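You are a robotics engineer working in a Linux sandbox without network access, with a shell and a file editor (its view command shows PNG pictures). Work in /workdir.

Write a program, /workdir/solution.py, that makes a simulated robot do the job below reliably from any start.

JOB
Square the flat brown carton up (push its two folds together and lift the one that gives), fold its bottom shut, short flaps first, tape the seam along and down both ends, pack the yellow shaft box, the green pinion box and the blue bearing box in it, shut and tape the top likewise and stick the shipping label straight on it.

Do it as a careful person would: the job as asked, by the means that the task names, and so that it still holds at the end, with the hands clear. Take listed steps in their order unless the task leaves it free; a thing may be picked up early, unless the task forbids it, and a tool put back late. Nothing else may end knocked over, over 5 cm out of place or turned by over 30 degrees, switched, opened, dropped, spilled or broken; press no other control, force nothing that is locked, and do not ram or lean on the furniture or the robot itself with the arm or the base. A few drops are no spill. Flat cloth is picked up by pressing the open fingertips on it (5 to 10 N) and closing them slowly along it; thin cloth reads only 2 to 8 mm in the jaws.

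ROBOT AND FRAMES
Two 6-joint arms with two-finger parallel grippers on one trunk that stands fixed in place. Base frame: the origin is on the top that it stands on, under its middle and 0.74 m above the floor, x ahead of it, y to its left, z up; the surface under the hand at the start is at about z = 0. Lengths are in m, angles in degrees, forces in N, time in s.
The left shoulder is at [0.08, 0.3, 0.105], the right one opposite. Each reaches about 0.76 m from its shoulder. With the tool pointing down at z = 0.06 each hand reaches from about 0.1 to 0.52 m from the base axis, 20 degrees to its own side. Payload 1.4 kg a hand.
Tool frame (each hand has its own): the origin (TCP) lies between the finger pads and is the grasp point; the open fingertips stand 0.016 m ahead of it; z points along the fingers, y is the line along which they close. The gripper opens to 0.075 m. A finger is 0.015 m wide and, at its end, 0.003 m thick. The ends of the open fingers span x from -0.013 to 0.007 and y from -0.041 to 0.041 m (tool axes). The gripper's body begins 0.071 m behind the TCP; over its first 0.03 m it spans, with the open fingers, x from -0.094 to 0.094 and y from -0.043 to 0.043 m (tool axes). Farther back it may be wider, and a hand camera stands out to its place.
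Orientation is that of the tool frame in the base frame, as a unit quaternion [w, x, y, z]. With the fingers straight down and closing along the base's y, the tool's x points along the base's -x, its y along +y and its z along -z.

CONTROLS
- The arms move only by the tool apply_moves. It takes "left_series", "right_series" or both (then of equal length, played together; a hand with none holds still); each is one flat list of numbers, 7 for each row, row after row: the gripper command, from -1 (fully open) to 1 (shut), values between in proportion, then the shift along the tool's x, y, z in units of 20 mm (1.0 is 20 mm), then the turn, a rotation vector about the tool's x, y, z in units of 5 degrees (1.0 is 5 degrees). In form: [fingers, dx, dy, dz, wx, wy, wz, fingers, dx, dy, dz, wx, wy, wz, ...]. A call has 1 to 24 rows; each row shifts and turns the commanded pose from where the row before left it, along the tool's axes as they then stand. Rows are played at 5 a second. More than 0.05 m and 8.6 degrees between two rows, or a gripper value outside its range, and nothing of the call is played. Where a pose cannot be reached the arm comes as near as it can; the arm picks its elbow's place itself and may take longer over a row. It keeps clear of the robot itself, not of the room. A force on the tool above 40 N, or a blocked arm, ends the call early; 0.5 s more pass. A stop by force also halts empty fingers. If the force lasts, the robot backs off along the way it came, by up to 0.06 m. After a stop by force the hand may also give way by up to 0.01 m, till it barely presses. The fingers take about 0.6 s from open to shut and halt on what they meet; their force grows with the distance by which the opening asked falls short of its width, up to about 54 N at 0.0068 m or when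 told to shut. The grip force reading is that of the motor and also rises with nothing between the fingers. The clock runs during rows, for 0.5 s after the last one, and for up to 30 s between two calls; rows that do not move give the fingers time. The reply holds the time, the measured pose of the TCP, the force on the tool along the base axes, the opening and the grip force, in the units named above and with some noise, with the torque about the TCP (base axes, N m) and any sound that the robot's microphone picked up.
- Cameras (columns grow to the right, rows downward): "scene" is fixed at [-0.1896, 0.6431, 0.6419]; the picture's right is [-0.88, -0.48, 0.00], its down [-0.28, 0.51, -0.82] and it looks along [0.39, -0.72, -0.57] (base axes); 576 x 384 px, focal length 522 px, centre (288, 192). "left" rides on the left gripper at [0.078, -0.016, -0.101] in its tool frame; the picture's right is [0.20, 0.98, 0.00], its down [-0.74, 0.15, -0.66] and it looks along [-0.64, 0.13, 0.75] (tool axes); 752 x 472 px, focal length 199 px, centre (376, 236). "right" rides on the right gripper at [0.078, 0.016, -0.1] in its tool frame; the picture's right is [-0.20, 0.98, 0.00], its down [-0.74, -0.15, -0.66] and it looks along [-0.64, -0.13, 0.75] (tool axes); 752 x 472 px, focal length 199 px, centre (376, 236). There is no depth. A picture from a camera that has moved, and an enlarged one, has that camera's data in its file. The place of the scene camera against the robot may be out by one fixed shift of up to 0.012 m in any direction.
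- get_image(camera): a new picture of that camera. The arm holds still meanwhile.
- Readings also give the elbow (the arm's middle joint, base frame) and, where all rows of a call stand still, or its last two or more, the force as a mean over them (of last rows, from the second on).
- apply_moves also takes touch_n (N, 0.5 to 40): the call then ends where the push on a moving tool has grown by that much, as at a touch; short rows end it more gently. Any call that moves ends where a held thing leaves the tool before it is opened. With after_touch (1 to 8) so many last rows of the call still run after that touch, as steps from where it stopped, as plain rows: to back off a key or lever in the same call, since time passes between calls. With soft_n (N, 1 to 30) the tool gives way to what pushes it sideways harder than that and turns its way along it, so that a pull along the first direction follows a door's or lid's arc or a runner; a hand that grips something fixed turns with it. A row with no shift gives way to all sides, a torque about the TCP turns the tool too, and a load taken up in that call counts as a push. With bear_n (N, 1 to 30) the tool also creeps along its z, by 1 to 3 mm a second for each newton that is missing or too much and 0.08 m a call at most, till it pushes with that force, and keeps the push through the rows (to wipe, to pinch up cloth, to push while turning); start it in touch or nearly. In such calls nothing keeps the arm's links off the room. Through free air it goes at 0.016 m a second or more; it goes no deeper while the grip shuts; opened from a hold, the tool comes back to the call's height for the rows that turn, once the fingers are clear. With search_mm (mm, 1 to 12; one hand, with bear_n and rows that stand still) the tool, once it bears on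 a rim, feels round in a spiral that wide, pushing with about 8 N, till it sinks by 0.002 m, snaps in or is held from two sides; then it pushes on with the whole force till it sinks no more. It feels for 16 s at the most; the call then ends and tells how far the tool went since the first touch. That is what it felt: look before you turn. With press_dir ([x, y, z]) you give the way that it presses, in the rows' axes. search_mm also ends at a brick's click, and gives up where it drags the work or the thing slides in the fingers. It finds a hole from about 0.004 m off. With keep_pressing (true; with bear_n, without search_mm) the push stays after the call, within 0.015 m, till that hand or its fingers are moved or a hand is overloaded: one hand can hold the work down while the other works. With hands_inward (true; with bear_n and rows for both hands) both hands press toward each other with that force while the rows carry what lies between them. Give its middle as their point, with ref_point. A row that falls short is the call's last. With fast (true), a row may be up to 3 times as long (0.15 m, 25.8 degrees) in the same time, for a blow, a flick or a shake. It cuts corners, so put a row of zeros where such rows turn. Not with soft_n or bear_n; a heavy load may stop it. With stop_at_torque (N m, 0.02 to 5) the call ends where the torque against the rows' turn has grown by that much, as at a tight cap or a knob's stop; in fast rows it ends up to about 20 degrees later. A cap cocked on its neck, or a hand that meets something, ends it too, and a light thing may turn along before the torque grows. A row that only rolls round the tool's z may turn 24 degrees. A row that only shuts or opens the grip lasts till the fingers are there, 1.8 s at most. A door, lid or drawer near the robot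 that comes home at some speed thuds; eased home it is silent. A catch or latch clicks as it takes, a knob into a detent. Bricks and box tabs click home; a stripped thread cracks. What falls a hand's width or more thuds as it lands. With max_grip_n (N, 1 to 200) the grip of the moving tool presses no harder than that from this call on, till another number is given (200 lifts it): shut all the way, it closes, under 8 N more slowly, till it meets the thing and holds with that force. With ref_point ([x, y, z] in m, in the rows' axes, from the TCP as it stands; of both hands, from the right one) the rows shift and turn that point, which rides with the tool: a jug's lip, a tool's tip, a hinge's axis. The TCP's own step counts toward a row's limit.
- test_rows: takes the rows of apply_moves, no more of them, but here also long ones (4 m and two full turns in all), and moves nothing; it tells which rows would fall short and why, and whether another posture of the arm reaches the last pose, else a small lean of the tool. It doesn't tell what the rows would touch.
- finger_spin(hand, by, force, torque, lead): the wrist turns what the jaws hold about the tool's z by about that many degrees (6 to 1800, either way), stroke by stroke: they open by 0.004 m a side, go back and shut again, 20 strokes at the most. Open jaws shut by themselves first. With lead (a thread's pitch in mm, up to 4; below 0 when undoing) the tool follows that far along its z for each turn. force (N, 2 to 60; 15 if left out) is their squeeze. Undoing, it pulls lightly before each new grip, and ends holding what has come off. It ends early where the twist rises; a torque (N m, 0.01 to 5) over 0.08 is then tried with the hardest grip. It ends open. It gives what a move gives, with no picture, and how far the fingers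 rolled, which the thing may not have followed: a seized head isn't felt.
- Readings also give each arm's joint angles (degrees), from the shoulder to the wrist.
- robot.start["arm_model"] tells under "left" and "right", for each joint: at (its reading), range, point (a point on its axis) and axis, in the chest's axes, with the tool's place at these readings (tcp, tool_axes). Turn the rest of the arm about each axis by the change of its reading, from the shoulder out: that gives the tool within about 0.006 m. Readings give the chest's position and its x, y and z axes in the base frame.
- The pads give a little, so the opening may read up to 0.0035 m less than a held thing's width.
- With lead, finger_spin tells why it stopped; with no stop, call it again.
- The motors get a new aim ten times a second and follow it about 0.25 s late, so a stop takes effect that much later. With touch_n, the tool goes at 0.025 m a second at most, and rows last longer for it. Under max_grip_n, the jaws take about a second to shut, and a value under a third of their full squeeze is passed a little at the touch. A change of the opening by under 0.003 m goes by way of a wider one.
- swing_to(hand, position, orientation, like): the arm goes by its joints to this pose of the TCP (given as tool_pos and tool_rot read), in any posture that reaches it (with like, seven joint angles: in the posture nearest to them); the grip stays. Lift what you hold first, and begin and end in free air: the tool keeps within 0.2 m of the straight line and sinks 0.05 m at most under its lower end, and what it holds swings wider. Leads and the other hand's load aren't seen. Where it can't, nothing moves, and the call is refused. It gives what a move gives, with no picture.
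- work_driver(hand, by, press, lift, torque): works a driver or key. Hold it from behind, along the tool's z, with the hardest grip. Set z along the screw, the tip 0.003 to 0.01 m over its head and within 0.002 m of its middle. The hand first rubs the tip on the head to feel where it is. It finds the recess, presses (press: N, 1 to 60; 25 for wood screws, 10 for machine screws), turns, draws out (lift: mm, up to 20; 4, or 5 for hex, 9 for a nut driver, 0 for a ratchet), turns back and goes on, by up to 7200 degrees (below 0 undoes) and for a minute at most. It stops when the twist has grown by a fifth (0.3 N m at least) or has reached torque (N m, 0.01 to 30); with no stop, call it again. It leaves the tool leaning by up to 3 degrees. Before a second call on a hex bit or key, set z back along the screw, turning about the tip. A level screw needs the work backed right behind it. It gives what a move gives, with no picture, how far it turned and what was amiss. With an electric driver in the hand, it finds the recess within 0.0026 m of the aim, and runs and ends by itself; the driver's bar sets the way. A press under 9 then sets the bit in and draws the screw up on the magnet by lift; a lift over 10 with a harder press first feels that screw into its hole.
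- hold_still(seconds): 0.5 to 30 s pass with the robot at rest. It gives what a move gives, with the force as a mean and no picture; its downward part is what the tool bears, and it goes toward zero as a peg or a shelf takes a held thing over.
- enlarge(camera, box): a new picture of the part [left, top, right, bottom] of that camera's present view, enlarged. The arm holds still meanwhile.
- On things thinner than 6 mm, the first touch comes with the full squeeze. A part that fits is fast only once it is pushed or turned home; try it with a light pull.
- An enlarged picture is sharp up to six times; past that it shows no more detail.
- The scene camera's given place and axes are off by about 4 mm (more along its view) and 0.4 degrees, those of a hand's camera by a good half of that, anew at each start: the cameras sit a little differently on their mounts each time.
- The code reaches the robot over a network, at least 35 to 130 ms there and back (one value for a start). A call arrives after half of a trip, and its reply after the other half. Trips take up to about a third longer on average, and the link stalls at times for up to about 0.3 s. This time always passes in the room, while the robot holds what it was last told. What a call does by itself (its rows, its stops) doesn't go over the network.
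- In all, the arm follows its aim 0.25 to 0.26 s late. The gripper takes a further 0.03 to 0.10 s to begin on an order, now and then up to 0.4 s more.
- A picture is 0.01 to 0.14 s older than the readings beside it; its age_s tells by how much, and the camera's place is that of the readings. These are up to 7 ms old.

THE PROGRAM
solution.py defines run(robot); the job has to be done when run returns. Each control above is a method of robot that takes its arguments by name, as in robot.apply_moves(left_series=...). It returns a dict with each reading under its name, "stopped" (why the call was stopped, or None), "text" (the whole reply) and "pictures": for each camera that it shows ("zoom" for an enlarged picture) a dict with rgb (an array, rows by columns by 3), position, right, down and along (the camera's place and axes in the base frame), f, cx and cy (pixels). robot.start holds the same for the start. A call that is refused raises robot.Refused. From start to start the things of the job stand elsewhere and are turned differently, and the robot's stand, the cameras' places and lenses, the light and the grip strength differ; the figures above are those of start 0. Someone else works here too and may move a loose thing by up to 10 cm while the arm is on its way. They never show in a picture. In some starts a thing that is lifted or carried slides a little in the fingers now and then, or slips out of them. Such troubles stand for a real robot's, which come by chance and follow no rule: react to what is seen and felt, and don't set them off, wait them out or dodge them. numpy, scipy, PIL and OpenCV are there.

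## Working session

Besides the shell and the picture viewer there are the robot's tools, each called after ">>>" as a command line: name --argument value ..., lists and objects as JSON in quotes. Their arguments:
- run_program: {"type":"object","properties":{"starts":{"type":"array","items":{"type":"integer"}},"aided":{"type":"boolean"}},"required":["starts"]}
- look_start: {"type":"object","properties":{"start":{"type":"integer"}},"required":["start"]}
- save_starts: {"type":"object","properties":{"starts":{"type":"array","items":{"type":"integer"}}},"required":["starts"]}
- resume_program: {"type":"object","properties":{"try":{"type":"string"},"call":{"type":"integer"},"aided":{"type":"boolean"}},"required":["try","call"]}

Start 0 reads:
clock: 0.0
left_tool_pos: [0.3957, 0.296, 0.1262]
left_tool_rot: [-0.013, 0.0, 1.0, -0.004]
left_ft_force: [0.5, 0.1, 0.3]
left_ft_torque: [0.01, -0.02, 0.01]
left_width: 0.0749
left_grasp_force: 0.0
left_joint angles: [0.4, 25.8, 0.0, 72.9, 82.9, 89.6, 0.4]
left_elbow: [0.195, 0.2991, 0.3429]
right_tool_pos: [0.2378, -0.461, 0.1273]
right_tool_rot: [-0.003, 0.003, 1.0, 0.004]
right_ft_force: [0.8, 0.1, -0.3]
right_ft_torque: [-0.01, 0.03, 0.01]
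right_width: 0.0749
right_grasp_force: 0.1
right_joint angles: [-36.1, 1.0, 0.0, 103.2, 76.4, 89.8, -35.8]
right_elbow: [0.0801, -0.3139, 0.3689]
chest position: [0.0001, 0.0001, 0.105]
chest axes: [[1.0, 0.0, 0.0], [0.0, 1.0, 0.0], [0.0, 0.0, 1.0]]
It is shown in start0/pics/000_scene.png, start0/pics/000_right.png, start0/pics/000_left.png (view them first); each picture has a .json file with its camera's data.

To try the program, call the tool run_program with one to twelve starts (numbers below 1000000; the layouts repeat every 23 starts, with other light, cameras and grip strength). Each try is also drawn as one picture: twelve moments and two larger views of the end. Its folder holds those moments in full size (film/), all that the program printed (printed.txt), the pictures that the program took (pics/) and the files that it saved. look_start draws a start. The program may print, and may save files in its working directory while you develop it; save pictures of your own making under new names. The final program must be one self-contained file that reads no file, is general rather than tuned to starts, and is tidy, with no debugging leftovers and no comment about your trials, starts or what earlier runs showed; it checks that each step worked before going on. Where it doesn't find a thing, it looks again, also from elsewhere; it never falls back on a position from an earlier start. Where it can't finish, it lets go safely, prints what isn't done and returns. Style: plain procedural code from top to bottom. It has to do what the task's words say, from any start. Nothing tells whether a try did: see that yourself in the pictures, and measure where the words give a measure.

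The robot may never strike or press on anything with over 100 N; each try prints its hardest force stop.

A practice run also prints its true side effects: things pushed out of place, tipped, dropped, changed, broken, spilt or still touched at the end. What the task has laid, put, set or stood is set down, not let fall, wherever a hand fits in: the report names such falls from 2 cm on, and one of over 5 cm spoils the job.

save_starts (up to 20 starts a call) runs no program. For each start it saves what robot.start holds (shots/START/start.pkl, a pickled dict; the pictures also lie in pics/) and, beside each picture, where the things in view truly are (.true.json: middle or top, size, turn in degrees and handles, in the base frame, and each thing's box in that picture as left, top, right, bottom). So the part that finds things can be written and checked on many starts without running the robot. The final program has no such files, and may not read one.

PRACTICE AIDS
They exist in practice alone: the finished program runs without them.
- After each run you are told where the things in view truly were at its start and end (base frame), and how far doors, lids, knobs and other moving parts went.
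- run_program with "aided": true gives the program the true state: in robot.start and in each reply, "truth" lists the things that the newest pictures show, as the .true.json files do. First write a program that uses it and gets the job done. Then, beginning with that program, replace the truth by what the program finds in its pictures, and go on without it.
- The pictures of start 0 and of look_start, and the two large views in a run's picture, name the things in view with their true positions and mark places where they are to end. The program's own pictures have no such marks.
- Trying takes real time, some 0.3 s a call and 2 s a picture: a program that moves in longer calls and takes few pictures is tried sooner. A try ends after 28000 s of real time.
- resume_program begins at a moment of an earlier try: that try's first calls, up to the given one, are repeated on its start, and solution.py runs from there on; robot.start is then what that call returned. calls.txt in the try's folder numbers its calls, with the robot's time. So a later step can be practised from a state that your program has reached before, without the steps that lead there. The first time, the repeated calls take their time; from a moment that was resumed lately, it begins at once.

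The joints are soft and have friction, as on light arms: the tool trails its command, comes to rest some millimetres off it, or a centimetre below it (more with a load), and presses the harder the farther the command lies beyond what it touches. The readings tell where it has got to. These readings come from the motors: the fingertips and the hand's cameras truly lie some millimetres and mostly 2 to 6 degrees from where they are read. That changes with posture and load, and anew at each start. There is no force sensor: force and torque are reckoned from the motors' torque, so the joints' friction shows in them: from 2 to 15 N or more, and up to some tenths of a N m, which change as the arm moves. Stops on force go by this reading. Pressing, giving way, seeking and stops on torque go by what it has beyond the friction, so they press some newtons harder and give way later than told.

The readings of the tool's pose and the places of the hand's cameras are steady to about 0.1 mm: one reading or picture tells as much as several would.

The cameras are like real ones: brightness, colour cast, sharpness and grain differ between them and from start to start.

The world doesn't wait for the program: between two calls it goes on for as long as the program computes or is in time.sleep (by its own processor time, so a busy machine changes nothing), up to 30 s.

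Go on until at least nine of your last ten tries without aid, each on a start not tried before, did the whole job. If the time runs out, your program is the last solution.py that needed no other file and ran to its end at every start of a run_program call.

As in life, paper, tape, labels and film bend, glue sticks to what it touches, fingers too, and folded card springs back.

```bash
cd /workdir; ls -laR . | head -50; cat start0/pics/*.json; nproc; free -g; python3 -c "import cv2, numpy, scipy, PIL; print(cv2.__version__, numpy.__version__, scipy.__version__)"; pip list 2>/dev/null
```

```text
.:
total 16
drwxr-xr-x  4 agent agent 4096 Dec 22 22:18 .
drwxr-xr-x 22 root  root  4096 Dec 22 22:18 ..
drwxr-xr-x  2 agent agent 4096 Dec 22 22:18 pics
drwxr-xr-x  3 agent agent 4096 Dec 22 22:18 start0

./pics:
total 8
drwxr-xr-x 2 agent agent 4096 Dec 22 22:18 .
drwxr-xr-x 4 agent agent 4096 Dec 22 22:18 ..

./start0:
total 12
drwxr-xr-x 3 agent agent 4096 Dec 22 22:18 .
drwxr-xr-x 4 agent agent 4096 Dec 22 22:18 ..
drwxr-xr-x 2 agent agent 4096 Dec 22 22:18 pics

./start0/pics:
total 1280
drwxr-xr-x 2 agent agent   4096 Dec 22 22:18 .
drwxr-xr-x 3 agent agent   4096 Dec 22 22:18 ..
-rw-r--r-- 1 agent agent    197 Jan  1  1970 000_left.json
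-rw-r--r-- 1 agent agent 449920 Jan  1  1970 000_left.png
-rw-r--r-- 1 agent agent    199 Jan  1  1970 000_right.json
-rw-r--r-- 1 agent agent 494973 Jan  1  1970 000_right.png
-rw-r--r-- 1 agent agent    197 Jan  1  1970 000_scene.json
-rw-r--r-- 1 agent agent 343768 Jan  1  1970 000_scene.png
{"position": [0.3205, 0.2809, 0.2291], "right": [-0.2011, 0.9796, -0.0017], "down": [0.756, 0.1563, 0.6357], "along": [0.6229, 0.1265, -0.772], "f": 199.4, "cx": 376.0, "cy": 236.0, "age_s": 0.042}{"position": [0.1595, -0.4454, 0.2278], "right": [0.2093, 0.9779, 0.0066], "down": [0.7414, -0.1632, 0.651], "along": [0.6377, -0.1313, -0.7591], "f": 199.4, "cx": 376.0, "cy": 236.0, "age_s": 0.048}{"position": [-0.1896, 0.6431, 0.6419], "right": [-0.8782, -0.4782, 0.0], "down": [-0.275, 0.505, -0.8181], "along": [0.3912, -0.7185, -0.575], "f": 521.6, "cx": 288.0, "cy": 192.0, "age_s": 0.023}2
               total        used        free      shared  buff/cache   available
Mem:               3           0           3           0           0           3
Swap:              0           0           0
4.12.0 2.3.5 1.16.1
```

View /workdir/start0/pics/000_scene.png

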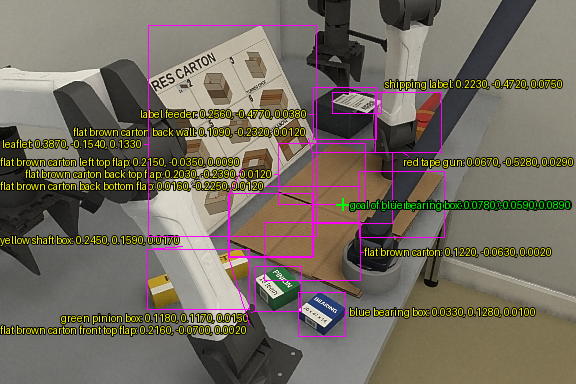

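View /workdir/start0/pics/000_left.png

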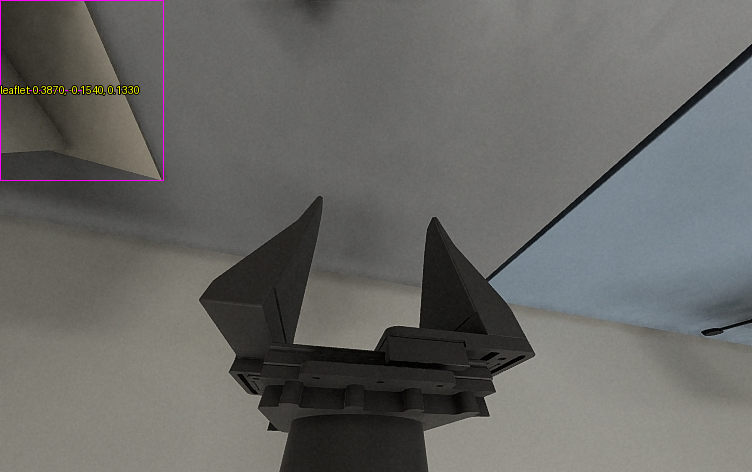

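View /workdir/start0/pics/000_right.png

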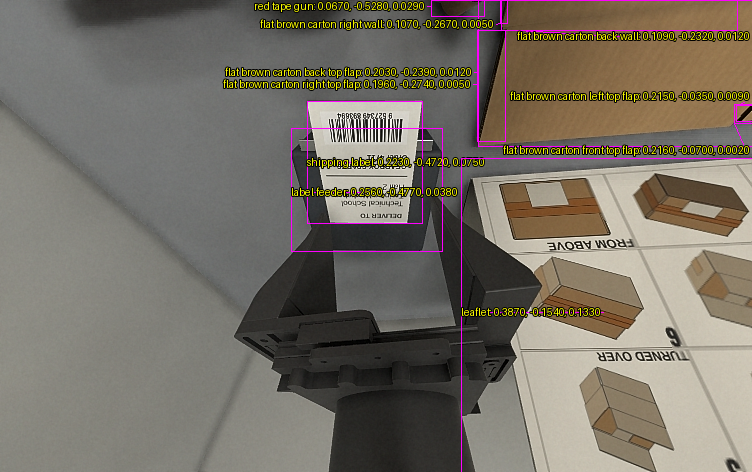

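>>> save_starts --starts '[0,1,2,3,4,5,6,7,8,9,10,11]'

```text
shots/0: start.pkl, pics/000_scene.true.json, pics/000_right.true.json, pics/000_left.true.json
shots/1: start.pkl, pics/000_scene.true.json, pics/000_right.true.json, pics/000_left.true.json
shots/2: start.pkl, pics/000_scene.true.json, pics/000_right.true.json, pics/000_left.true.json
shots/3: start.pkl, pics/000_scene.true.json, pics/000_right.true.json, pics/000_left.true.json
shots/4: start.pkl, pics/000_scene.true.json, pics/000_right.true.json, pics/000_left.true.json
shots/5: start.pkl, pics/000_scene.true.json, pics/000_right.true.json, pics/000_left.true.json
shots/6: start.pkl, pics/000_scene.true.json, pics/000_right.true.json, pics/000_left.true.json
shots/7: start.pkl, pics/000_scene.true.json, pics/000_right.true.json, pics/000_left.true.json
shots/8: start.pkl, pics/000_scene.true.json, pics/000_right.true.json, pics/000_left.true.json
shots/9: start.pkl, pics/000_scene.true.json, pics/000_right.true.json, pics/000_left.true.json
shots/10: start.pkl, pics/000_scene.true.json, pics/000_right.true.json, pics/000_left.true.json
shots/11: start.pkl, pics/000_scene.true.json, pics/000_right.true.json, pics/000_left.true.json
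```

```bash
cd /workdir; ls shots/0 shots/0/pics; cat shots/0/pics/000_scene.true.json; echo; python3 -c "
import pickle
d=pickle.load(open('shots/0/start.pkl','rb'))
for k,v in d.items():
    if k=='pictures':
        for c,p in v.items(): print(c,{a:(b if a!='rgb' else b.shape) for a,b in p.items()})
    else: print(k,':',v)
"
```

```text
shots/0:
pics
start.pkl

shots/0/pics:
000_left.json
000_left.png
000_left.true.json
000_right.json
000_right.png
000_right.true.json
000_scene.json
000_scene.png
000_scene.true.json
{"time_s": 0.0, "things": [{"name": "flat brown carton", "centre": [0.122, -0.063, 0.002], "size": [0.24, 0.101, 0.004], "yaw": -94.0, "tilt": 0, "foot_top_z": [0.0, 0.004], "box": [264, 222, 360, 280]}, {"name": "yellow shaft box", "centre": [0.245, 0.159, 0.017], "size": [0.165, 0.036, 0.034], "yaw": -124.0, "tilt": 0, "foot_top_z": [0.0, 0.034], "box": [147, 249, 249, 309]}, {"name": "flat brown carton inside", "top": [0.078, -0.059, 0.089], "size": [0.228, 0.158], "yaw": -94.0}, {"name": "green pinion box", "centre": [0.118, 0.117, 0.015], "size": [0.054, 0.054, 0.03], "yaw": 154.0, "tilt": 0, "foot_top_z": [0.0, 0.03], "box": [255, 266, 301, 311]}, {"name": "blue bearing box", "centre": [0.033, 0.128, 0.01], "size": [0.052, 0.052, 0.02], "yaw": 166.0, "tilt": 0, "foot_top_z": [0.0, 0.02], "box": [298, 292, 345, 336]}, {"name": "shipping label", "centre": [0.223, -0.472, 0.075], "size": [0.076, 0.1, 0.0], "yaw": -99.0, "tilt": 0, "foot_top_z": [0.074, 0.076], "box": [332, 92, 381, 113]}, {"name": "label feeder", "centre": [0.256, -0.477, 0.038], "size": [0.12, 0.118, 0.075], "yaw": -99.0, "tilt": 0, "foot_top_z": [0.0, 0.075], "box": [313, 87, 376, 139]}, {"name": "red tape gun", "centre": [0.067, -0.528, 0.029], "size": [0.307, 0.125, 0.058], "yaw":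 86.0, "tilt": 0, "foot_top_z": [0.0, 0.058], "handles": [[0.079, -0.622, 0.029]], "box": [375, 92, 441, 152]}, {"name": "flat brown carton right top flap", "centre": [0.196, -0.274, 0.005], "handles": [[0.231, -0.277, 0.005]], "moves": "turns", "axis": [-0.08, -1.0, 0.03], "pivot": [0.153, -0.271, 0.005], "now": -0.0, "shut_open": [90.0, 0.0]}, {"name": "flat brown carton back top flap", "centre": [0.203, -0.239, 0.012], "handles": [[0.238, -0.242, 0.012]], "moves": "turns", "axis": [0.08, 1.0, 0.0], "pivot": [0.16, -0.236, 0.012], "now": 0.0, "shut_open": [90.0, 0.0], "box": [278, 143, 365, 204]}, {"name": "flat brown carton right wall", "centre": [0.107, -0.267, 0.005], "moves": "turns", "axis": [-1.0, 0.08, 0.0], "pivot": [0.113, -0.182, 0.004], "now": 2.0, "shut_open": [90.0, 0.0]}, {"name": "flat brown carton back wall", "centre": [0.109, -0.232, 0.012], "moves": "turns", "axis": [-1.0, 0.08, 0.0], "pivot": [0.1, -0.352, 0.01], "now": 178.0, "shut_open": [90.0, 0.0], "box": [312, 152, 392, 223]}, {"name": "flat brown carton back bottom flap", "centre": [0.016, -0.225, 0.012], "handles": [[-0.022, -0.261, 0.012]], "moves": "turns", "axis": [-0.08, -1.0, 0.0], "pivot": [0.059, -0.228, 0.012], "now": 0.0, "shut_open": [90.0, 0.0], "box": [359, 171, 444, 237]}, {"name": "leaflet", "centre": [0.387, -0.154, 0.133], "size": [0.42, 0.193, 0.265], "yaw": -94.0, "tilt": 0, "foot_top_z": [0.0, 0.265], "box": [148, 25, 316, 236]}, {"name": "flat brown carton left top flap", "centre": [0.215, -0.035, 0.009], "handles": [[0.249, -0.037, 0.009]], "moves": "turns", "axis": [0.08, 1.0, -0.03], "pivot": [0.171, -0.031, 0.009], "now": 0.0, "shut_open": [90.0, 0.0], "box": [229, 193, 313, 256]}, {"name": "flat brown carton front top flap", "centre": [0.216, -0.07, 0.002], "handles":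 [[0.25, -0.072, 0.002]], "moves": "turns", "axis": [-0.08, -1.0, 0.0], "pivot": [0.173, -0.067, 0.002], "now": 0.0, "shut_open": [90.0, 0.0], "box": [228, 193, 312, 257]}]}
stopped : None
text : clock: 0.0
left_tool_pos: [0.3957, 0.296, 0.1262]
left_tool_rot: [-0.013, 0.0, 1.0, -0.004]
left_ft_force: [0.5, 0.1, 0.3]
left_ft_torque: [0.01, -0.02, 0.01]
left_width: 0.0749
left_grasp_force: 0.0
left_joint angles: [0.4, 25.8, 0.0, 72.9, 82.9, 89.6, 0.4]
left_elbow: [0.195, 0.2991, 0.3429]
right_tool_pos: [0.2378, -0.461, 0.1273]
right_tool_rot: [-0.003, 0.003, 1.0, 0.004]
right_ft_force: [0.8, 0.1, -0.3]
right_ft_torque: [-0.01, 0.03, 0.01]
right_width: 0.0749
right_grasp_force: 0.1
right_joint angles: [-36.1, 1.0, 0.0, 103.2, 76.4, 89.8, -35.8]
right_elbow: [0.0801, -0.3139, 0.3689]
chest position: [0.0001, 0.0001, 0.105]
chest axes: [[1.0, 0.0, 0.0], [0.0, 1.0, 0.0], [0.0, 0.0, 1.0]]
clock : 0.0
left_tool_pos : [0.3957, 0.296, 0.1262]
left_tool_rot : [-0.013, 0.0, 1.0, -0.004]
left_ft_force : [0.5, 0.1, 0.3]
left_ft_torque : [0.01, -0.02, 0.01]
left_width : 0.0749
left_grasp_force : 0.0
left_joint angles : [0.4, 25.8, 0.0, 72.9, 82.9, 89.6, 0.4]
left_elbow : [0.195, 0.2991, 0.3429]
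right_tool_pos : [0.2378, -0.461, 0.1273]
right_tool_rot : [-0.003, 0.003, 1.0, 0.004]
right_ft_force : [0.8, 0.1, -0.3]
right_ft_torque : [-0.01, 0.03, 0.01]
right_width : 0.0749
right_grasp_force : 0.1
right_joint angles : [-36.1, 1.0, 0.0, 103.2, 76.4, 89.8, -35.8]
right_elbow : [0.0801, -0.3139, 0.3689]
chest position : [0.0001, 0.0001, 0.105]
chest axes : [[1.0, 0.0, 0.0], [0.0, 1.0, 0.0], [0.0, 0.0, 1.0]]
scene {'position': array([-0.1896,  0.6431,  0.6419]), 'right': array([-0.8782, -0.4782,  0.    ]), 'down': array([-0.275 ,  0.505 , -0.8181]), 'along': array([ 0.3912, -0.7185, -0.575 ]), 'f': 521.6, 'cx': 288.0, 'cy': 192.0, 'age_s': 0.023, 'rgb': (384, 576, 3)}
right {'position': array([ 0.1595, -0.4454,  0.2278]), 'right': array([0.2093, 0.9779, 0.0066]), 'down': array([ 0.7414, -0.1632,  0.651 ]), 'along': array([ 0.6377, -0.1313, -0.7591]), 'f': 199.4, 'cx': 376.0, 'cy': 236.0, 'age_s': 0.048, 'rgb': (472, 752, 3)}
left {'position': array([0.3205, 0.2809, 0.2291]), 'right': array([-0.2011,  0.9796, -0.0017]), 'down': array([0.756 , 0.1563, 0.6357]), 'along': array([ 0.6229,  0.1265, -0.772 ]), 'f': 199.4, 'cx': 376.0, 'cy': 236.0, 'age_s': 0.042, 'rgb': (472, 752, 3)}
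arm_model : {'left': {'at': [0.43, 25.8, 0.0, 72.86, 82.87, 89.62, 0.41], 'range': [[-148.0, 173.0], [-88.0, 118.0], [0.0, 0.0], [2.0, 175.0], [-88.0, 88.0], [2.0, 178.0], [-118.0, 118.0]], 'point': [[0.06, 0.3, -0.0409], [0.08, 0.2998, 0.0], [0.08, 0.2998, 0.0], [0.1949, 0.299, 0.2377], [0.4461, 0.2971, 0.2601], [0.4836, 0.2968, 0.1851], [0.4432, 0.2969, 0.1509]], 'axis': [[0.0, 0.0, -1.0], [0.0076, 1.0, 0.0], [0.0, 0.0, 0.0], [0.0076, 1.0, 0.0], [0.0076, 1.0, 0.0], [0.9996, -0.0076, -0.0268], [0.0268, 0.0064, 0.9996]], 'slides': [False, False, False, False, False, False, False], 'tcp': [0.3957, 0.2961, 0.0211], 'tool_axes': [[-0.9996, 0.0004, 0.0268], [0.0002, 1.0, -0.0064], [-0.0268, -0.0064, -0.9996]]}, 'right': {'at': [-36.07, 0.95, 0.0, 103.21, 76.42, 89.81, -35.79], 'range': [[-148.0, 173.0], [-88.0, 118.0], [0.0, 0.0], [2.0, 175.0], [-88.0, 88.0], [2.0, 178.0], [-118.0, 118.0]], 'point': [[0.06, -0.3, -0.0409], [0.0762, -0.3118, 0.0], [0.0762, -0.3118, 0.0], [0.0797, -0.3143, 0.264], [0.2836, -0.4628, 0.2622], [0.3149, -0.4857, 0.1878], [0.2828, -0.4621, 0.1529]], 'axis': [[0.0, 0.0, 1.0], [0.5888, 0.8083, 0.0], [0.0, 0.0, 0.0], [0.5888, 0.8083, 0.0], [0.5888, 0.8083, 0.0], [-0.8083, 0.5887, 0.0102], [-0.0063, 0.0087, -0.9999]], 'slides': [False, False, False, False, False, False, False], 'tcp': [0.2379, -0.4608, 0.0222], 'tool_axes': [[-1.0, 0.0049, 0.0063], [0.0049, 1.0, 0.0087], [-0.0063, 0.0087, -0.9999]]}}
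```

>>> save_starts --starts '[12,13,14,15,16,17,18,19,20,21,22]'

```text
shots/12: start.pkl, pics/000_scene.true.json, pics/000_right.true.json, pics/000_left.true.json
shots/13: start.pkl, pics/000_scene.true.json, pics/000_right.true.json, pics/000_left.true.json
shots/14: start.pkl, pics/000_scene.true.json, pics/000_right.true.json, pics/000_left.true.json
shots/15: start.pkl, pics/000_scene.true.json, pics/000_right.true.json, pics/000_left.true.json
shots/16: start.pkl, pics/000_scene.true.json, pics/000_right.true.json, pics/000_left.true.json
shots/17: start.pkl, pics/000_scene.true.json, pics/000_right.true.json, pics/000_left.true.json
shots/18: start.pkl, pics/000_scene.true.json, pics/000_right.true.json, pics/000_left.true.json
shots/19: start.pkl, pics/000_scene.true.json, pics/000_right.true.json, pics/000_left.true.json
shots/20: start.pkl, pics/000_scene.true.json, pics/000_right.true.json, pics/000_left.true.json
shots/21: start.pkl, pics/000_scene.true.json, pics/000_right.true.json, pics/000_left.true.json
shots/22: start.pkl, pics/000_scene.true.json, pics/000_right.true.json, pics/000_left.true.json
```

```bash
cd /workdir; mkdir -p v; python3 -c "
import pickle,json,numpy as np
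from PIL import Image
ims=[]
for s in range(23):
    d=pickle.load(open(f'shots/{s}/start.pkl','rb'))
    T={}
    for c in ['scene','left','right']:
        for t in json.load(open(f'shots/{s}/pics/000_{c}.true.json'))['things']: T[t['name']]=t
    print(s, 'L',d['left_tool_pos'],'R',d['right_tool_pos'], 'cam',d['pictures']['scene']['position'],d['pictures']['scene']['along'],d['pictures']['scene']['f'])
    for n in ['flat brown carton','flat brown carton inside','yellow shaft box','green pinion box','blue bearing box','shipping label','label feeder','red tape gun','leaflet']:
        t=T.get(n)
        if t: print('    ',n,t.get('centre',t.get('top')),t['size'],t['yaw'],t.get('handles',''))
    print('    other',[n for n in T if 'carton' not in n and n not in ['yellow shaft box','green pinion box','blue bearing box','shipping label','label feeder','red tape gun','leaflet']])
    ims.append(d['pictures']['scene']['rgb'])
ims.append(ims[0]*0)
for k in range(2):
    Image.fromarray(np.vstack([np.hstack(ims[k*12+r*3:k*12+r*3+3]) for r in range(4)])).save(f'v/all{k}.png')
Image.fromarray(ims[0]).resize((1728,1152),Image.LANCZOS).save('v/s0.png')
"
```

```text
0 L [0.3957, 0.296, 0.1262] R [0.2378, -0.461, 0.1273] cam [-0.1896  0.6431  0.6419] [ 0.3912 -0.7185 -0.575 ] 521.6
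     flat brown carton [0.122, -0.063, 0.002] [0.24, 0.101, 0.004] -94.0 
     flat brown carton inside [0.078, -0.059, 0.089] [0.228, 0.158] -94.0 
     yellow shaft box [0.245, 0.159, 0.017] [0.165, 0.036, 0.034] -124.0 
     green pinion box [0.118, 0.117, 0.015] [0.054, 0.054, 0.03] 154.0 
     blue bearing box [0.033, 0.128, 0.01] [0.052, 0.052, 0.02] 166.0 
     shipping label [0.223, -0.472, 0.075] [0.076, 0.1, 0.0] -99.0 
     label feeder [0.256, -0.477, 0.038] [0.12, 0.118, 0.075] -99.0 
     red tape gun [0.067, -0.528, 0.029] [0.307, 0.125, 0.058] 86.0 [[0.079, -0.622, 0.029]]
     leaflet [0.387, -0.154, 0.133] [0.42, 0.193, 0.265] -94.0 
    other []
1 L [0.3952, 0.2968, 0.1278] R [0.3936, -0.2965, 0.1219] cam [ 0.4683 -0.4454  0.8366] [-0.2548  0.5952 -0.7621] 515.1
     flat brown carton [0.185, 0.155, 0.002] [0.24, 0.101, 0.004] 90.0 
     flat brown carton inside [0.23, 0.155, 0.089] [0.228, 0.158] 90.0 
     yellow shaft box [0.191, -0.235, 0.017] [0.165, 0.036, 0.034] -6.0 
     green pinion box [0.192, -0.072, 0.015] [0.054, 0.054, 0.03] 5.0 
     blue bearing box [0.334, -0.095, 0.01] [0.052, 0.052, 0.02] -155.0 
     shipping label [0.042, 0.55, 0.075] [0.076, 0.1, 0.0] 90.0 
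     red tape gun [0.23, 0.636, 0.029] [0.307, 0.125, 0.058] -82.0 [[0.2, 0.726, 0.029]]
    other []
2 L [0.3974, 0.2964, 0.1174] R [0.3794, -0.4077, 0.1247] cam [-0.4262 -0.4714  0.783 ] [ 0.5889  0.3439 -0.7314] 526.1
     flat brown carton inside [0.114, -0.049, 0.089] [0.228, 0.158] -111.0 
     yellow shaft box [0.253, 0.248, 0.017] [0.165, 0.036, 0.034] -156.0 
     green pinion box [0.158, 0.142, 0.015] [0.054, 0.054, 0.03] 144.0 
     blue bearing box [0.04, 0.132, 0.01] [0.052, 0.052, 0.02] -79.0 
     shipping label [0.323, -0.422, 0.075] [0.076, 0.1, 0.0] -115.0 
     label feeder [0.353, -0.436, 0.038] [0.12, 0.118, 0.075] -115.0 
     red tape gun [0.159, -0.549, 0.029] [0.307, 0.125, 0.058] 83.0 [[0.165, -0.644, 0.029]]
     leaflet [0.419, -0.103, 0.133] [0.42, 0.193, 0.265] -104.0 
    other []
3 L [0.4, 0.2962, 0.1106] R [0.3978, -0.2964, 0.121] cam [ 0.494  -0.3398  0.917 ] [-0.2446  0.5195 -0.8187] 500.1
     flat brown carton [0.235, 0.205, 0.002] [0.24, 0.101, 0.004] 90.0 
     flat brown carton inside [0.28, 0.205, 0.089] [0.228, 0.158] 90.0 
     yellow shaft box [0.204, -0.114, 0.017] [0.165, 0.036, 0.034] -123.0 
     green pinion box [0.093, -0.133, 0.015] [0.054, 0.054, 0.03] -151.0 
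     blue bearing box [0.205, 0.026, 0.01] [0.052, 0.052, 0.02] -106.0 
     shipping label [0.092, 0.6, 0.075] [0.076, 0.1, 0.0] 90.0 
     red tape gun [0.28, 0.686, 0.029] [0.307, 0.125, 0.058] -82.0 [[0.25, 0.776, 0.029]]
    other []
4 L [0.398, 0.2963, 0.1101] R [0.3999, -0.2963, 0.1169] cam [ 0.6367 -0.4106  0.8008] [-0.4365  0.5938 -0.6759] 527.5
     flat brown carton [0.184, 0.192, 0.002] [0.24, 0.101, 0.004] 97.0 
     flat brown carton inside [0.229, 0.198, 0.089] [0.228, 0.158] 97.0 
     yellow shaft box [0.103, -0.1, 0.017] [0.165, 0.036, 0.034] -80.0 
     blue bearing box [0.215, -0.051, 0.01] [0.052, 0.052, 0.02] 134.0 
     shipping label [0.001, 0.66, 0.075] [0.076, 0.1, 0.0] 103.0 
    other []
5 L [0.3985, 0.2962, 0.121] R [0.398, -0.2959, 0.1058] cam [ 0.6249 -0.3682  0.8549] [-0.3125  0.6101 -0.7281] 527.5
     flat brown carton [0.316, 0.24, 0.002] [0.24, 0.101, 0.004] 101.0 
     flat brown carton inside [0.359, 0.249, 0.089] [0.228, 0.158] 101.0 
     yellow shaft box [0.191, 0.015, 0.017] [0.165, 0.036, 0.034] -5.0 
     green pinion box [0.181, -0.083, 0.015] [0.054, 0.054, 0.03] -57.0 
     blue bearing box [0.326, -0.017, 0.01] [0.052, 0.052, 0.02] 109.0 
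     shipping label [0.085, 0.606, 0.075] [0.076, 0.1, 0.0] 89.0 
     red tape gun [0.264, 0.67, 0.029] [0.307, 0.125, 0.058] -90.0 [[0.246, 0.764, 0.029]]
    other []
6 L [0.3973, 0.2963, 0.1121] R [0.398, -0.2968, 0.1191] cam [ 0.5656 -0.4216  0.8013] [-0.3797  0.5717 -0.7273] 527.5
     flat brown carton [0.219, 0.107, 0.002] [0.24, 0.101, 0.004] 89.0 
     flat brown carton inside [0.264, 0.106, 0.089] [0.228, 0.158] 89.0 
     yellow shaft box [0.152, -0.094, 0.017] [0.165, 0.036, 0.034] 153.0 
     green pinion box [0.323, -0.15, 0.015] [0.054, 0.054, 0.03] -67.0 
     blue bearing box [0.321, -0.063, 0.01] [0.052, 0.052, 0.02] 118.0 
     shipping label [0.042, 0.5, 0.075] [0.076, 0.1, 0.0] 90.0 
     label feeder [0.009, 0.5, 0.038] [0.12, 0.118, 0.075] 90.0 
     red tape gun [0.23, 0.586, 0.029] [0.307, 0.125, 0.058] -82.0 [[0.2, 0.676, 0.029]]
    other []
7 L [0.3979, 0.2962, 0.1154] R [0.3965, -0.296, 0.1223] cam [ 0.4996 -0.3743  0.8883] [-0.2412  0.5342 -0.8102] 464.4
     flat brown carton [0.235, 0.205, 0.002] [0.24, 0.101, 0.004] 90.0 
     flat brown carton inside [0.28, 0.205, 0.089] [0.228, 0.158] 90.0 
     yellow shaft box [0.212, -0.026, 0.017] [0.165, 0.036, 0.034] -76.0 
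     green pinion box [0.277, -0.183, 0.015] [0.054, 0.054, 0.03] 127.0 
     blue bearing box [0.177, -0.158, 0.01] [0.052, 0.052, 0.02] -85.0 
     shipping label [0.092, 0.6, 0.075] [0.076, 0.1, 0.0] 90.0 
     red tape gun [0.28, 0.686, 0.029] [0.307, 0.125, 0.058] -82.0 [[0.25, 0.776, 0.029]]
    other []
8 L [0.3982, 0.2963, 0.1147] R [0.3967, -0.2962, 0.1218] cam [ 0.5311 -0.3707  0.8677] [-0.2968  0.5352 -0.7909] 511.1
     flat brown carton [0.235, 0.155, 0.002] [0.24, 0.101, 0.004] 90.0 
     flat brown carton inside [0.28, 0.155, 0.089] [0.228, 0.158] 90.0 
     yellow shaft box [0.077, -0.152, 0.017] [0.165, 0.036, 0.034] -17.0 
     green pinion box [0.214, -0.155, 0.015] [0.054, 0.054, 0.03] -161.0 
     blue bearing box [0.182, -0.001, 0.01] [0.052, 0.052, 0.02] -172.0 
     shipping label [0.092, 0.55, 0.075] [0.076, 0.1, 0.0] 90.0 
     label feeder [0.059, 0.55, 0.038] [0.12, 0.118, 0.075] 90.0 
     red tape gun [0.28, 0.636, 0.029] [0.307, 0.125, 0.058] -82.0 [[0.25, 0.726, 0.029]]
    other []
9 L [0.3988, 0.296, 0.1141] R [0.3978, -0.296, 0.1211] cam [ 0.5776 -0.2849  0.9189] [-0.3148  0.4516 -0.8348] 438.9
     flat brown carton [0.235, 0.205, 0.002] [0.24, 0.101, 0.004] 90.0 
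     flat brown carton inside [0.28, 0.205, 0.089] [0.228, 0.158] 90.0 
     yellow shaft box [0.38, -0.093, 0.017] [0.165, 0.036, 0.034] 98.0 
     green pinion box [0.285, -0.07, 0.015] [0.054, 0.054, 0.03] 102.0 
     blue bearing box [0.175, 0.026, 0.01] [0.052, 0.052, 0.02] 40.0 
     shipping label [0.092, 0.6, 0.075] [0.076, 0.1, 0.0] 90.0 
     red tape gun [0.28, 0.686, 0.029] [0.307, 0.125, 0.058] -82.0 [[0.25, 0.776, 0.029]]
    other []
10 L [0.3987, 0.2962, 0.1151] R [0.3956, -0.2965, 0.1221] cam [ 0.577  -0.3551  0.8579] [-0.3443  0.4957 -0.7973] 459.8
     flat brown carton [0.235, 0.155, 0.002] [0.24, 0.101, 0.004] 90.0 
     flat brown carton inside [0.28, 0.155, 0.089] [0.228, 0.158] 90.0 
     yellow shaft box [0.13, -0.134, 0.017] [0.165, 0.036, 0.034] -11.0 
     green pinion box [0.375, -0.13, 0.015] [0.054, 0.054, 0.03] 85.0 
     blue bearing box [0.262, -0.043, 0.01] [0.052, 0.052, 0.02] -55.0 
     shipping label [0.092, 0.55, 0.075] [0.076, 0.1, 0.0] 90.0 
     label feeder [0.059, 0.55, 0.038] [0.12, 0.118, 0.075] 90.0 
     red tape gun [0.28, 0.636, 0.029] [0.307, 0.125, 0.058] -82.0 [[0.25, 0.726, 0.029]]
    other []
11 L [0.3979, 0.2963, 0.112] R [0.3987, -0.2962, 0.1188] cam [ 0.8865 -0.7705  1.4014] [-0.3971  0.5068 -0.7652] 527.5
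     flat brown carton inside [0.23, 0.155, 0.089] [0.228, 0.158] 90.0 
     yellow shaft box [0.23, -0.067, 0.017] [0.165, 0.036, 0.034] 133.0 
     green pinion box [0.283, -0.255, 0.015] [0.054, 0.054, 0.03] -67.0 
     blue bearing box [0.162, -0.211, 0.01] [0.052, 0.052, 0.02] 132.0 
     shipping label [0.042, 0.55, 0.075] [0.076, 0.1, 0.0] 90.0 
     red tape gun [0.23, 0.636, 0.029] [0.307, 0.125, 0.058] -82.0 [[0.2, 0.726, 0.029]]
    other []
12 L [0.3991, 0.2966, 0.1211] R [0.3032, -0.2968, 0.1273] cam [-0.2672  0.3219  0.8729] [ 0.4697 -0.4112 -0.7812] 527.5
     flat brown carton inside [0.167, -0.148, 0.089] [0.228, 0.158] -107.0 
     yellow shaft box [0.287, 0.074, 0.017] [0.165, 0.036, 0.034] 4.0 
     green pinion box [0.115, 0.106, 0.015] [0.054, 0.054, 0.03] -97.0 
     blue bearing box [0.237, 0.246, 0.01] [0.052, 0.052, 0.02] -160.0 
     shipping label [0.309, -0.507, 0.075] [0.076, 0.1, 0.0] -126.0 
     label feeder [0.336, -0.526, 0.038] [0.12, 0.118, 0.075] -126.0 
     red tape gun [0.131, -0.615, 0.029] [0.307, 0.125, 0.058] 103.0 [[0.168, -0.702, 0.029]]
     leaflet [0.478, -0.202, 0.133] [0.42, 0.193, 0.265] -87.0 
    other []
13 L [0.3991, 0.2965, 0.1087] R [0.3995, -0.2962, 0.1167] cam [ 0.7538 -0.7516  1.482 ] [-0.3128  0.4977 -0.809 ] 527.5
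     flat brown carton inside [0.23, 0.155, 0.089] [0.228, 0.158] 90.0 
     yellow shaft box [0.288, -0.213, 0.017] [0.165, 0.036, 0.034] 74.0 
     green pinion box [0.194, -0.046, 0.015] [0.054, 0.054, 0.03] 143.0 
     blue bearing box [0.135, -0.189, 0.01] [0.052, 0.052, 0.02] -52.0 
     shipping label [0.042, 0.55, 0.075] [0.076, 0.1, 0.0] 90.0 
     red tape gun [0.23, 0.636, 0.029] [0.307, 0.125, 0.058] -82.0 [[0.2, 0.726, 0.029]]
    other []
14 L [0.3992, 0.296, 0.111] R [0.3987, -0.2959, 0.1183] cam [ 1.0629 -0.7324  1.3118] [-0.532   0.4908 -0.6899] 527.5
     flat brown carton inside [0.23, 0.155, 0.089] [0.228, 0.158] 90.0 
     yellow shaft box [0.157, -0.061, 0.017] [0.165, 0.036, 0.034] -165.0 
     green pinion box [0.156, -0.228, 0.015] [0.054, 0.054, 0.03] -81.0 
     blue bearing box [0.285, -0.07, 0.01] [0.052, 0.052, 0.02] 96.0 
     shipping label [0.042, 0.55, 0.075] [0.076, 0.1, 0.0] 90.0 
     red tape gun [0.23, 0.636, 0.029] [0.307, 0.125, 0.058] -82.0 [[0.2, 0.726, 0.029]]
    other []
15 L [0.3953, 0.2962, 0.1149] R [0.3982, -0.296, 0.1211] cam [ 0.5777 -0.3867  0.8455] [-0.3026  0.529  -0.7928] 419.1
     flat brown carton [0.235, 0.205, 0.002] [0.24, 0.101, 0.004] 90.0 
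     flat brown carton inside [0.28, 0.205, 0.089] [0.228, 0.158] 90.0 
     yellow shaft box [0.323, 0.015, 0.017] [0.165, 0.036, 0.034] 2.0 
     green pinion box [0.379, -0.182, 0.015] [0.054, 0.054, 0.03] -117.0 
     blue bearing box [0.176, -0.156, 0.01] [0.052, 0.052, 0.02] -129.0 
     shipping label [0.092, 0.6, 0.075] [0.076, 0.1, 0.0] 90.0 
     red tape gun [0.28, 0.686, 0.029] [0.307, 0.125, 0.058] -82.0 [[0.25, 0.776, 0.029]]
    other []
16 L [0.3981, 0.2964, 0.1123] R [0.3986, -0.2968, 0.1191] cam [ 0.6639 -0.7482  1.5185] [-0.2632  0.4982 -0.8261] 527.5
     flat brown carton inside [0.23, 0.155, 0.089] [0.228, 0.158] 90.0 
     yellow shaft box [0.186, -0.221, 0.017] [0.165, 0.036, 0.034] -93.0 
     blue bearing box [0.257, -0.051, 0.01] [0.052, 0.052, 0.02] 169.0 
     shipping label [0.042, 0.55, 0.075] [0.076, 0.1, 0.0] 90.0 
     red tape gun [0.23, 0.636, 0.029] [0.307, 0.125, 0.058] -82.0 [[0.2, 0.726, 0.029]]
    other []
17 L [0.3963, 0.2962, 0.1124] R [0.3986, -0.2962, 0.119] cam [ 0.7572 -0.7384  1.4888] [-0.3338  0.4997 -0.7993] 527.5
     flat brown carton inside [0.23, 0.155, 0.089] [0.228, 0.158] 90.0 
     yellow shaft box [0.15, -0.211, 0.017] [0.165, 0.036, 0.034] 100.0 
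     green pinion box [0.253, -0.086, 0.015] [0.054, 0.054, 0.03] 151.0 
     blue bearing box [0.152, -0.046, 0.01] [0.052, 0.052, 0.02] 171.0 
     shipping label [0.042, 0.55, 0.075] [0.076, 0.1, 0.0] 90.0 
     red tape gun [0.23, 0.636, 0.029] [0.307, 0.125, 0.058] -82.0 [[0.2, 0.726, 0.029]]
    other []
18 L [0.3938, 0.2968, 0.1161] R [0.396, -0.2967, 0.1223] cam [ 0.5931 -0.2779  0.9157] [-0.3519  0.4134 -0.8398] 415.9
     flat brown carton inside [0.28, 0.205, 0.089] [0.228, 0.158] 90.0 
     yellow shaft box [0.118, -0.111, 0.017] [0.165, 0.036, 0.034] -150.0 
     green pinion box [0.227, 0.028, 0.015] [0.054, 0.054, 0.03] 129.0 
     blue bearing box [0.348, -0.197, 0.01] [0.052, 0.052, 0.02] -6.0 
     shipping label [0.092, 0.6, 0.075] [0.076, 0.1, 0.0] 90.0 
     red tape gun [0.28, 0.686, 0.029] [0.307, 0.125, 0.058] -82.0 [[0.25, 0.776, 0.029]]
    other []
19 L [0.3991, 0.296, 0.1158] R [0.3979, -0.296, 0.1208] cam [ 1.0317 -0.8438  1.2723] [-0.4812  0.5239 -0.7028] 527.5
     flat brown carton inside [0.28, 0.105, 0.089] [0.228, 0.158] 90.0 
     yellow shaft box [0.195, -0.24, 0.017] [0.165, 0.036, 0.034] -66.0 
     green pinion box [0.312, -0.3, 0.015] [0.054, 0.054, 0.03] 25.0 
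     shipping label [0.092, 0.5, 0.075] [0.076, 0.1, 0.0] 90.0 
     label feeder [0.059, 0.5, 0.038] [0.12, 0.118, 0.075] 90.0 
     red tape gun [0.28, 0.586, 0.029] [0.307, 0.125, 0.058] -82.0 [[0.25, 0.676, 0.029]]
    other []
20 L [0.3963, 0.2962, 0.1122] R [0.3978, -0.2965, 0.119] cam [ 0.8994 -0.8395  1.3384] [-0.4084  0.5625 -0.7189] 527.5
     flat brown carton inside [0.23, 0.155, 0.089] [0.228, 0.158] 90.0 
     yellow shaft box [0.224, -0.195, 0.017] [0.165, 0.036, 0.034] -66.0 
     green pinion box [0.148, -0.038, 0.015] [0.054, 0.054, 0.03] 133.0 
     blue bearing box [0.319, -0.009, 0.01] [0.052, 0.052, 0.02] -179.0 
     shipping label [0.042, 0.55, 0.075] [0.076, 0.1, 0.0] 90.0 
     red tape gun [0.23, 0.636, 0.029] [0.307, 0.125, 0.058] -82.0 [[0.2, 0.726, 0.029]]
    other []
21 L [0.3986, 0.2959, 0.1119] R [0.398, -0.2965, 0.1191] cam [ 0.3316 -0.4761  0.8546] [-0.1215  0.6253 -0.7709] 527.5
     flat brown carton [0.185, 0.155, 0.002] [0.24, 0.101, 0.004] 90.0 
     flat brown carton inside [0.23, 0.155, 0.089] [0.228, 0.158] 90.0 
     yellow shaft box [0.137, -0.092, 0.017] [0.165, 0.036, 0.034] -89.0 
     blue bearing box [0.325, -0.089, 0.01] [0.052, 0.052, 0.02] 13.0 
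     shipping label [0.042, 0.55, 0.075] [0.076, 0.1, 0.0] 90.0 
     red tape gun [0.23, 0.636, 0.029] [0.307, 0.125, 0.058] -82.0 [[0.2, 0.726, 0.029]]
    other []
22 L [0.3929, 0.2963, 0.1146] R [0.397, -0.2966, 0.1208] cam [ 0.6206 -0.3099  0.8627] [-0.4404  0.473  -0.7631] 526.1
     flat brown carton [0.185, 0.155, 0.002] [0.24, 0.101, 0.004] 90.0 
     flat brown carton inside [0.23, 0.155, 0.089] [0.228, 0.158] 90.0 
     yellow shaft box [0.18, -0.186, 0.017] [0.165, 0.036, 0.034] -87.0 
     green pinion box [0.203, -0.026, 0.015] [0.054, 0.054, 0.03] -139.0 
     blue bearing box [0.321, -0.021, 0.01] [0.052, 0.052, 0.02] -93.0 
     shipping label [0.042, 0.55, 0.075] [0.076, 0.1, 0.0] 90.0 
     red tape gun [0.23, 0.636, 0.029] [0.307, 0.125, 0.058] -82.0 [[0.2, 0.726, 0.029]]
    other []
```

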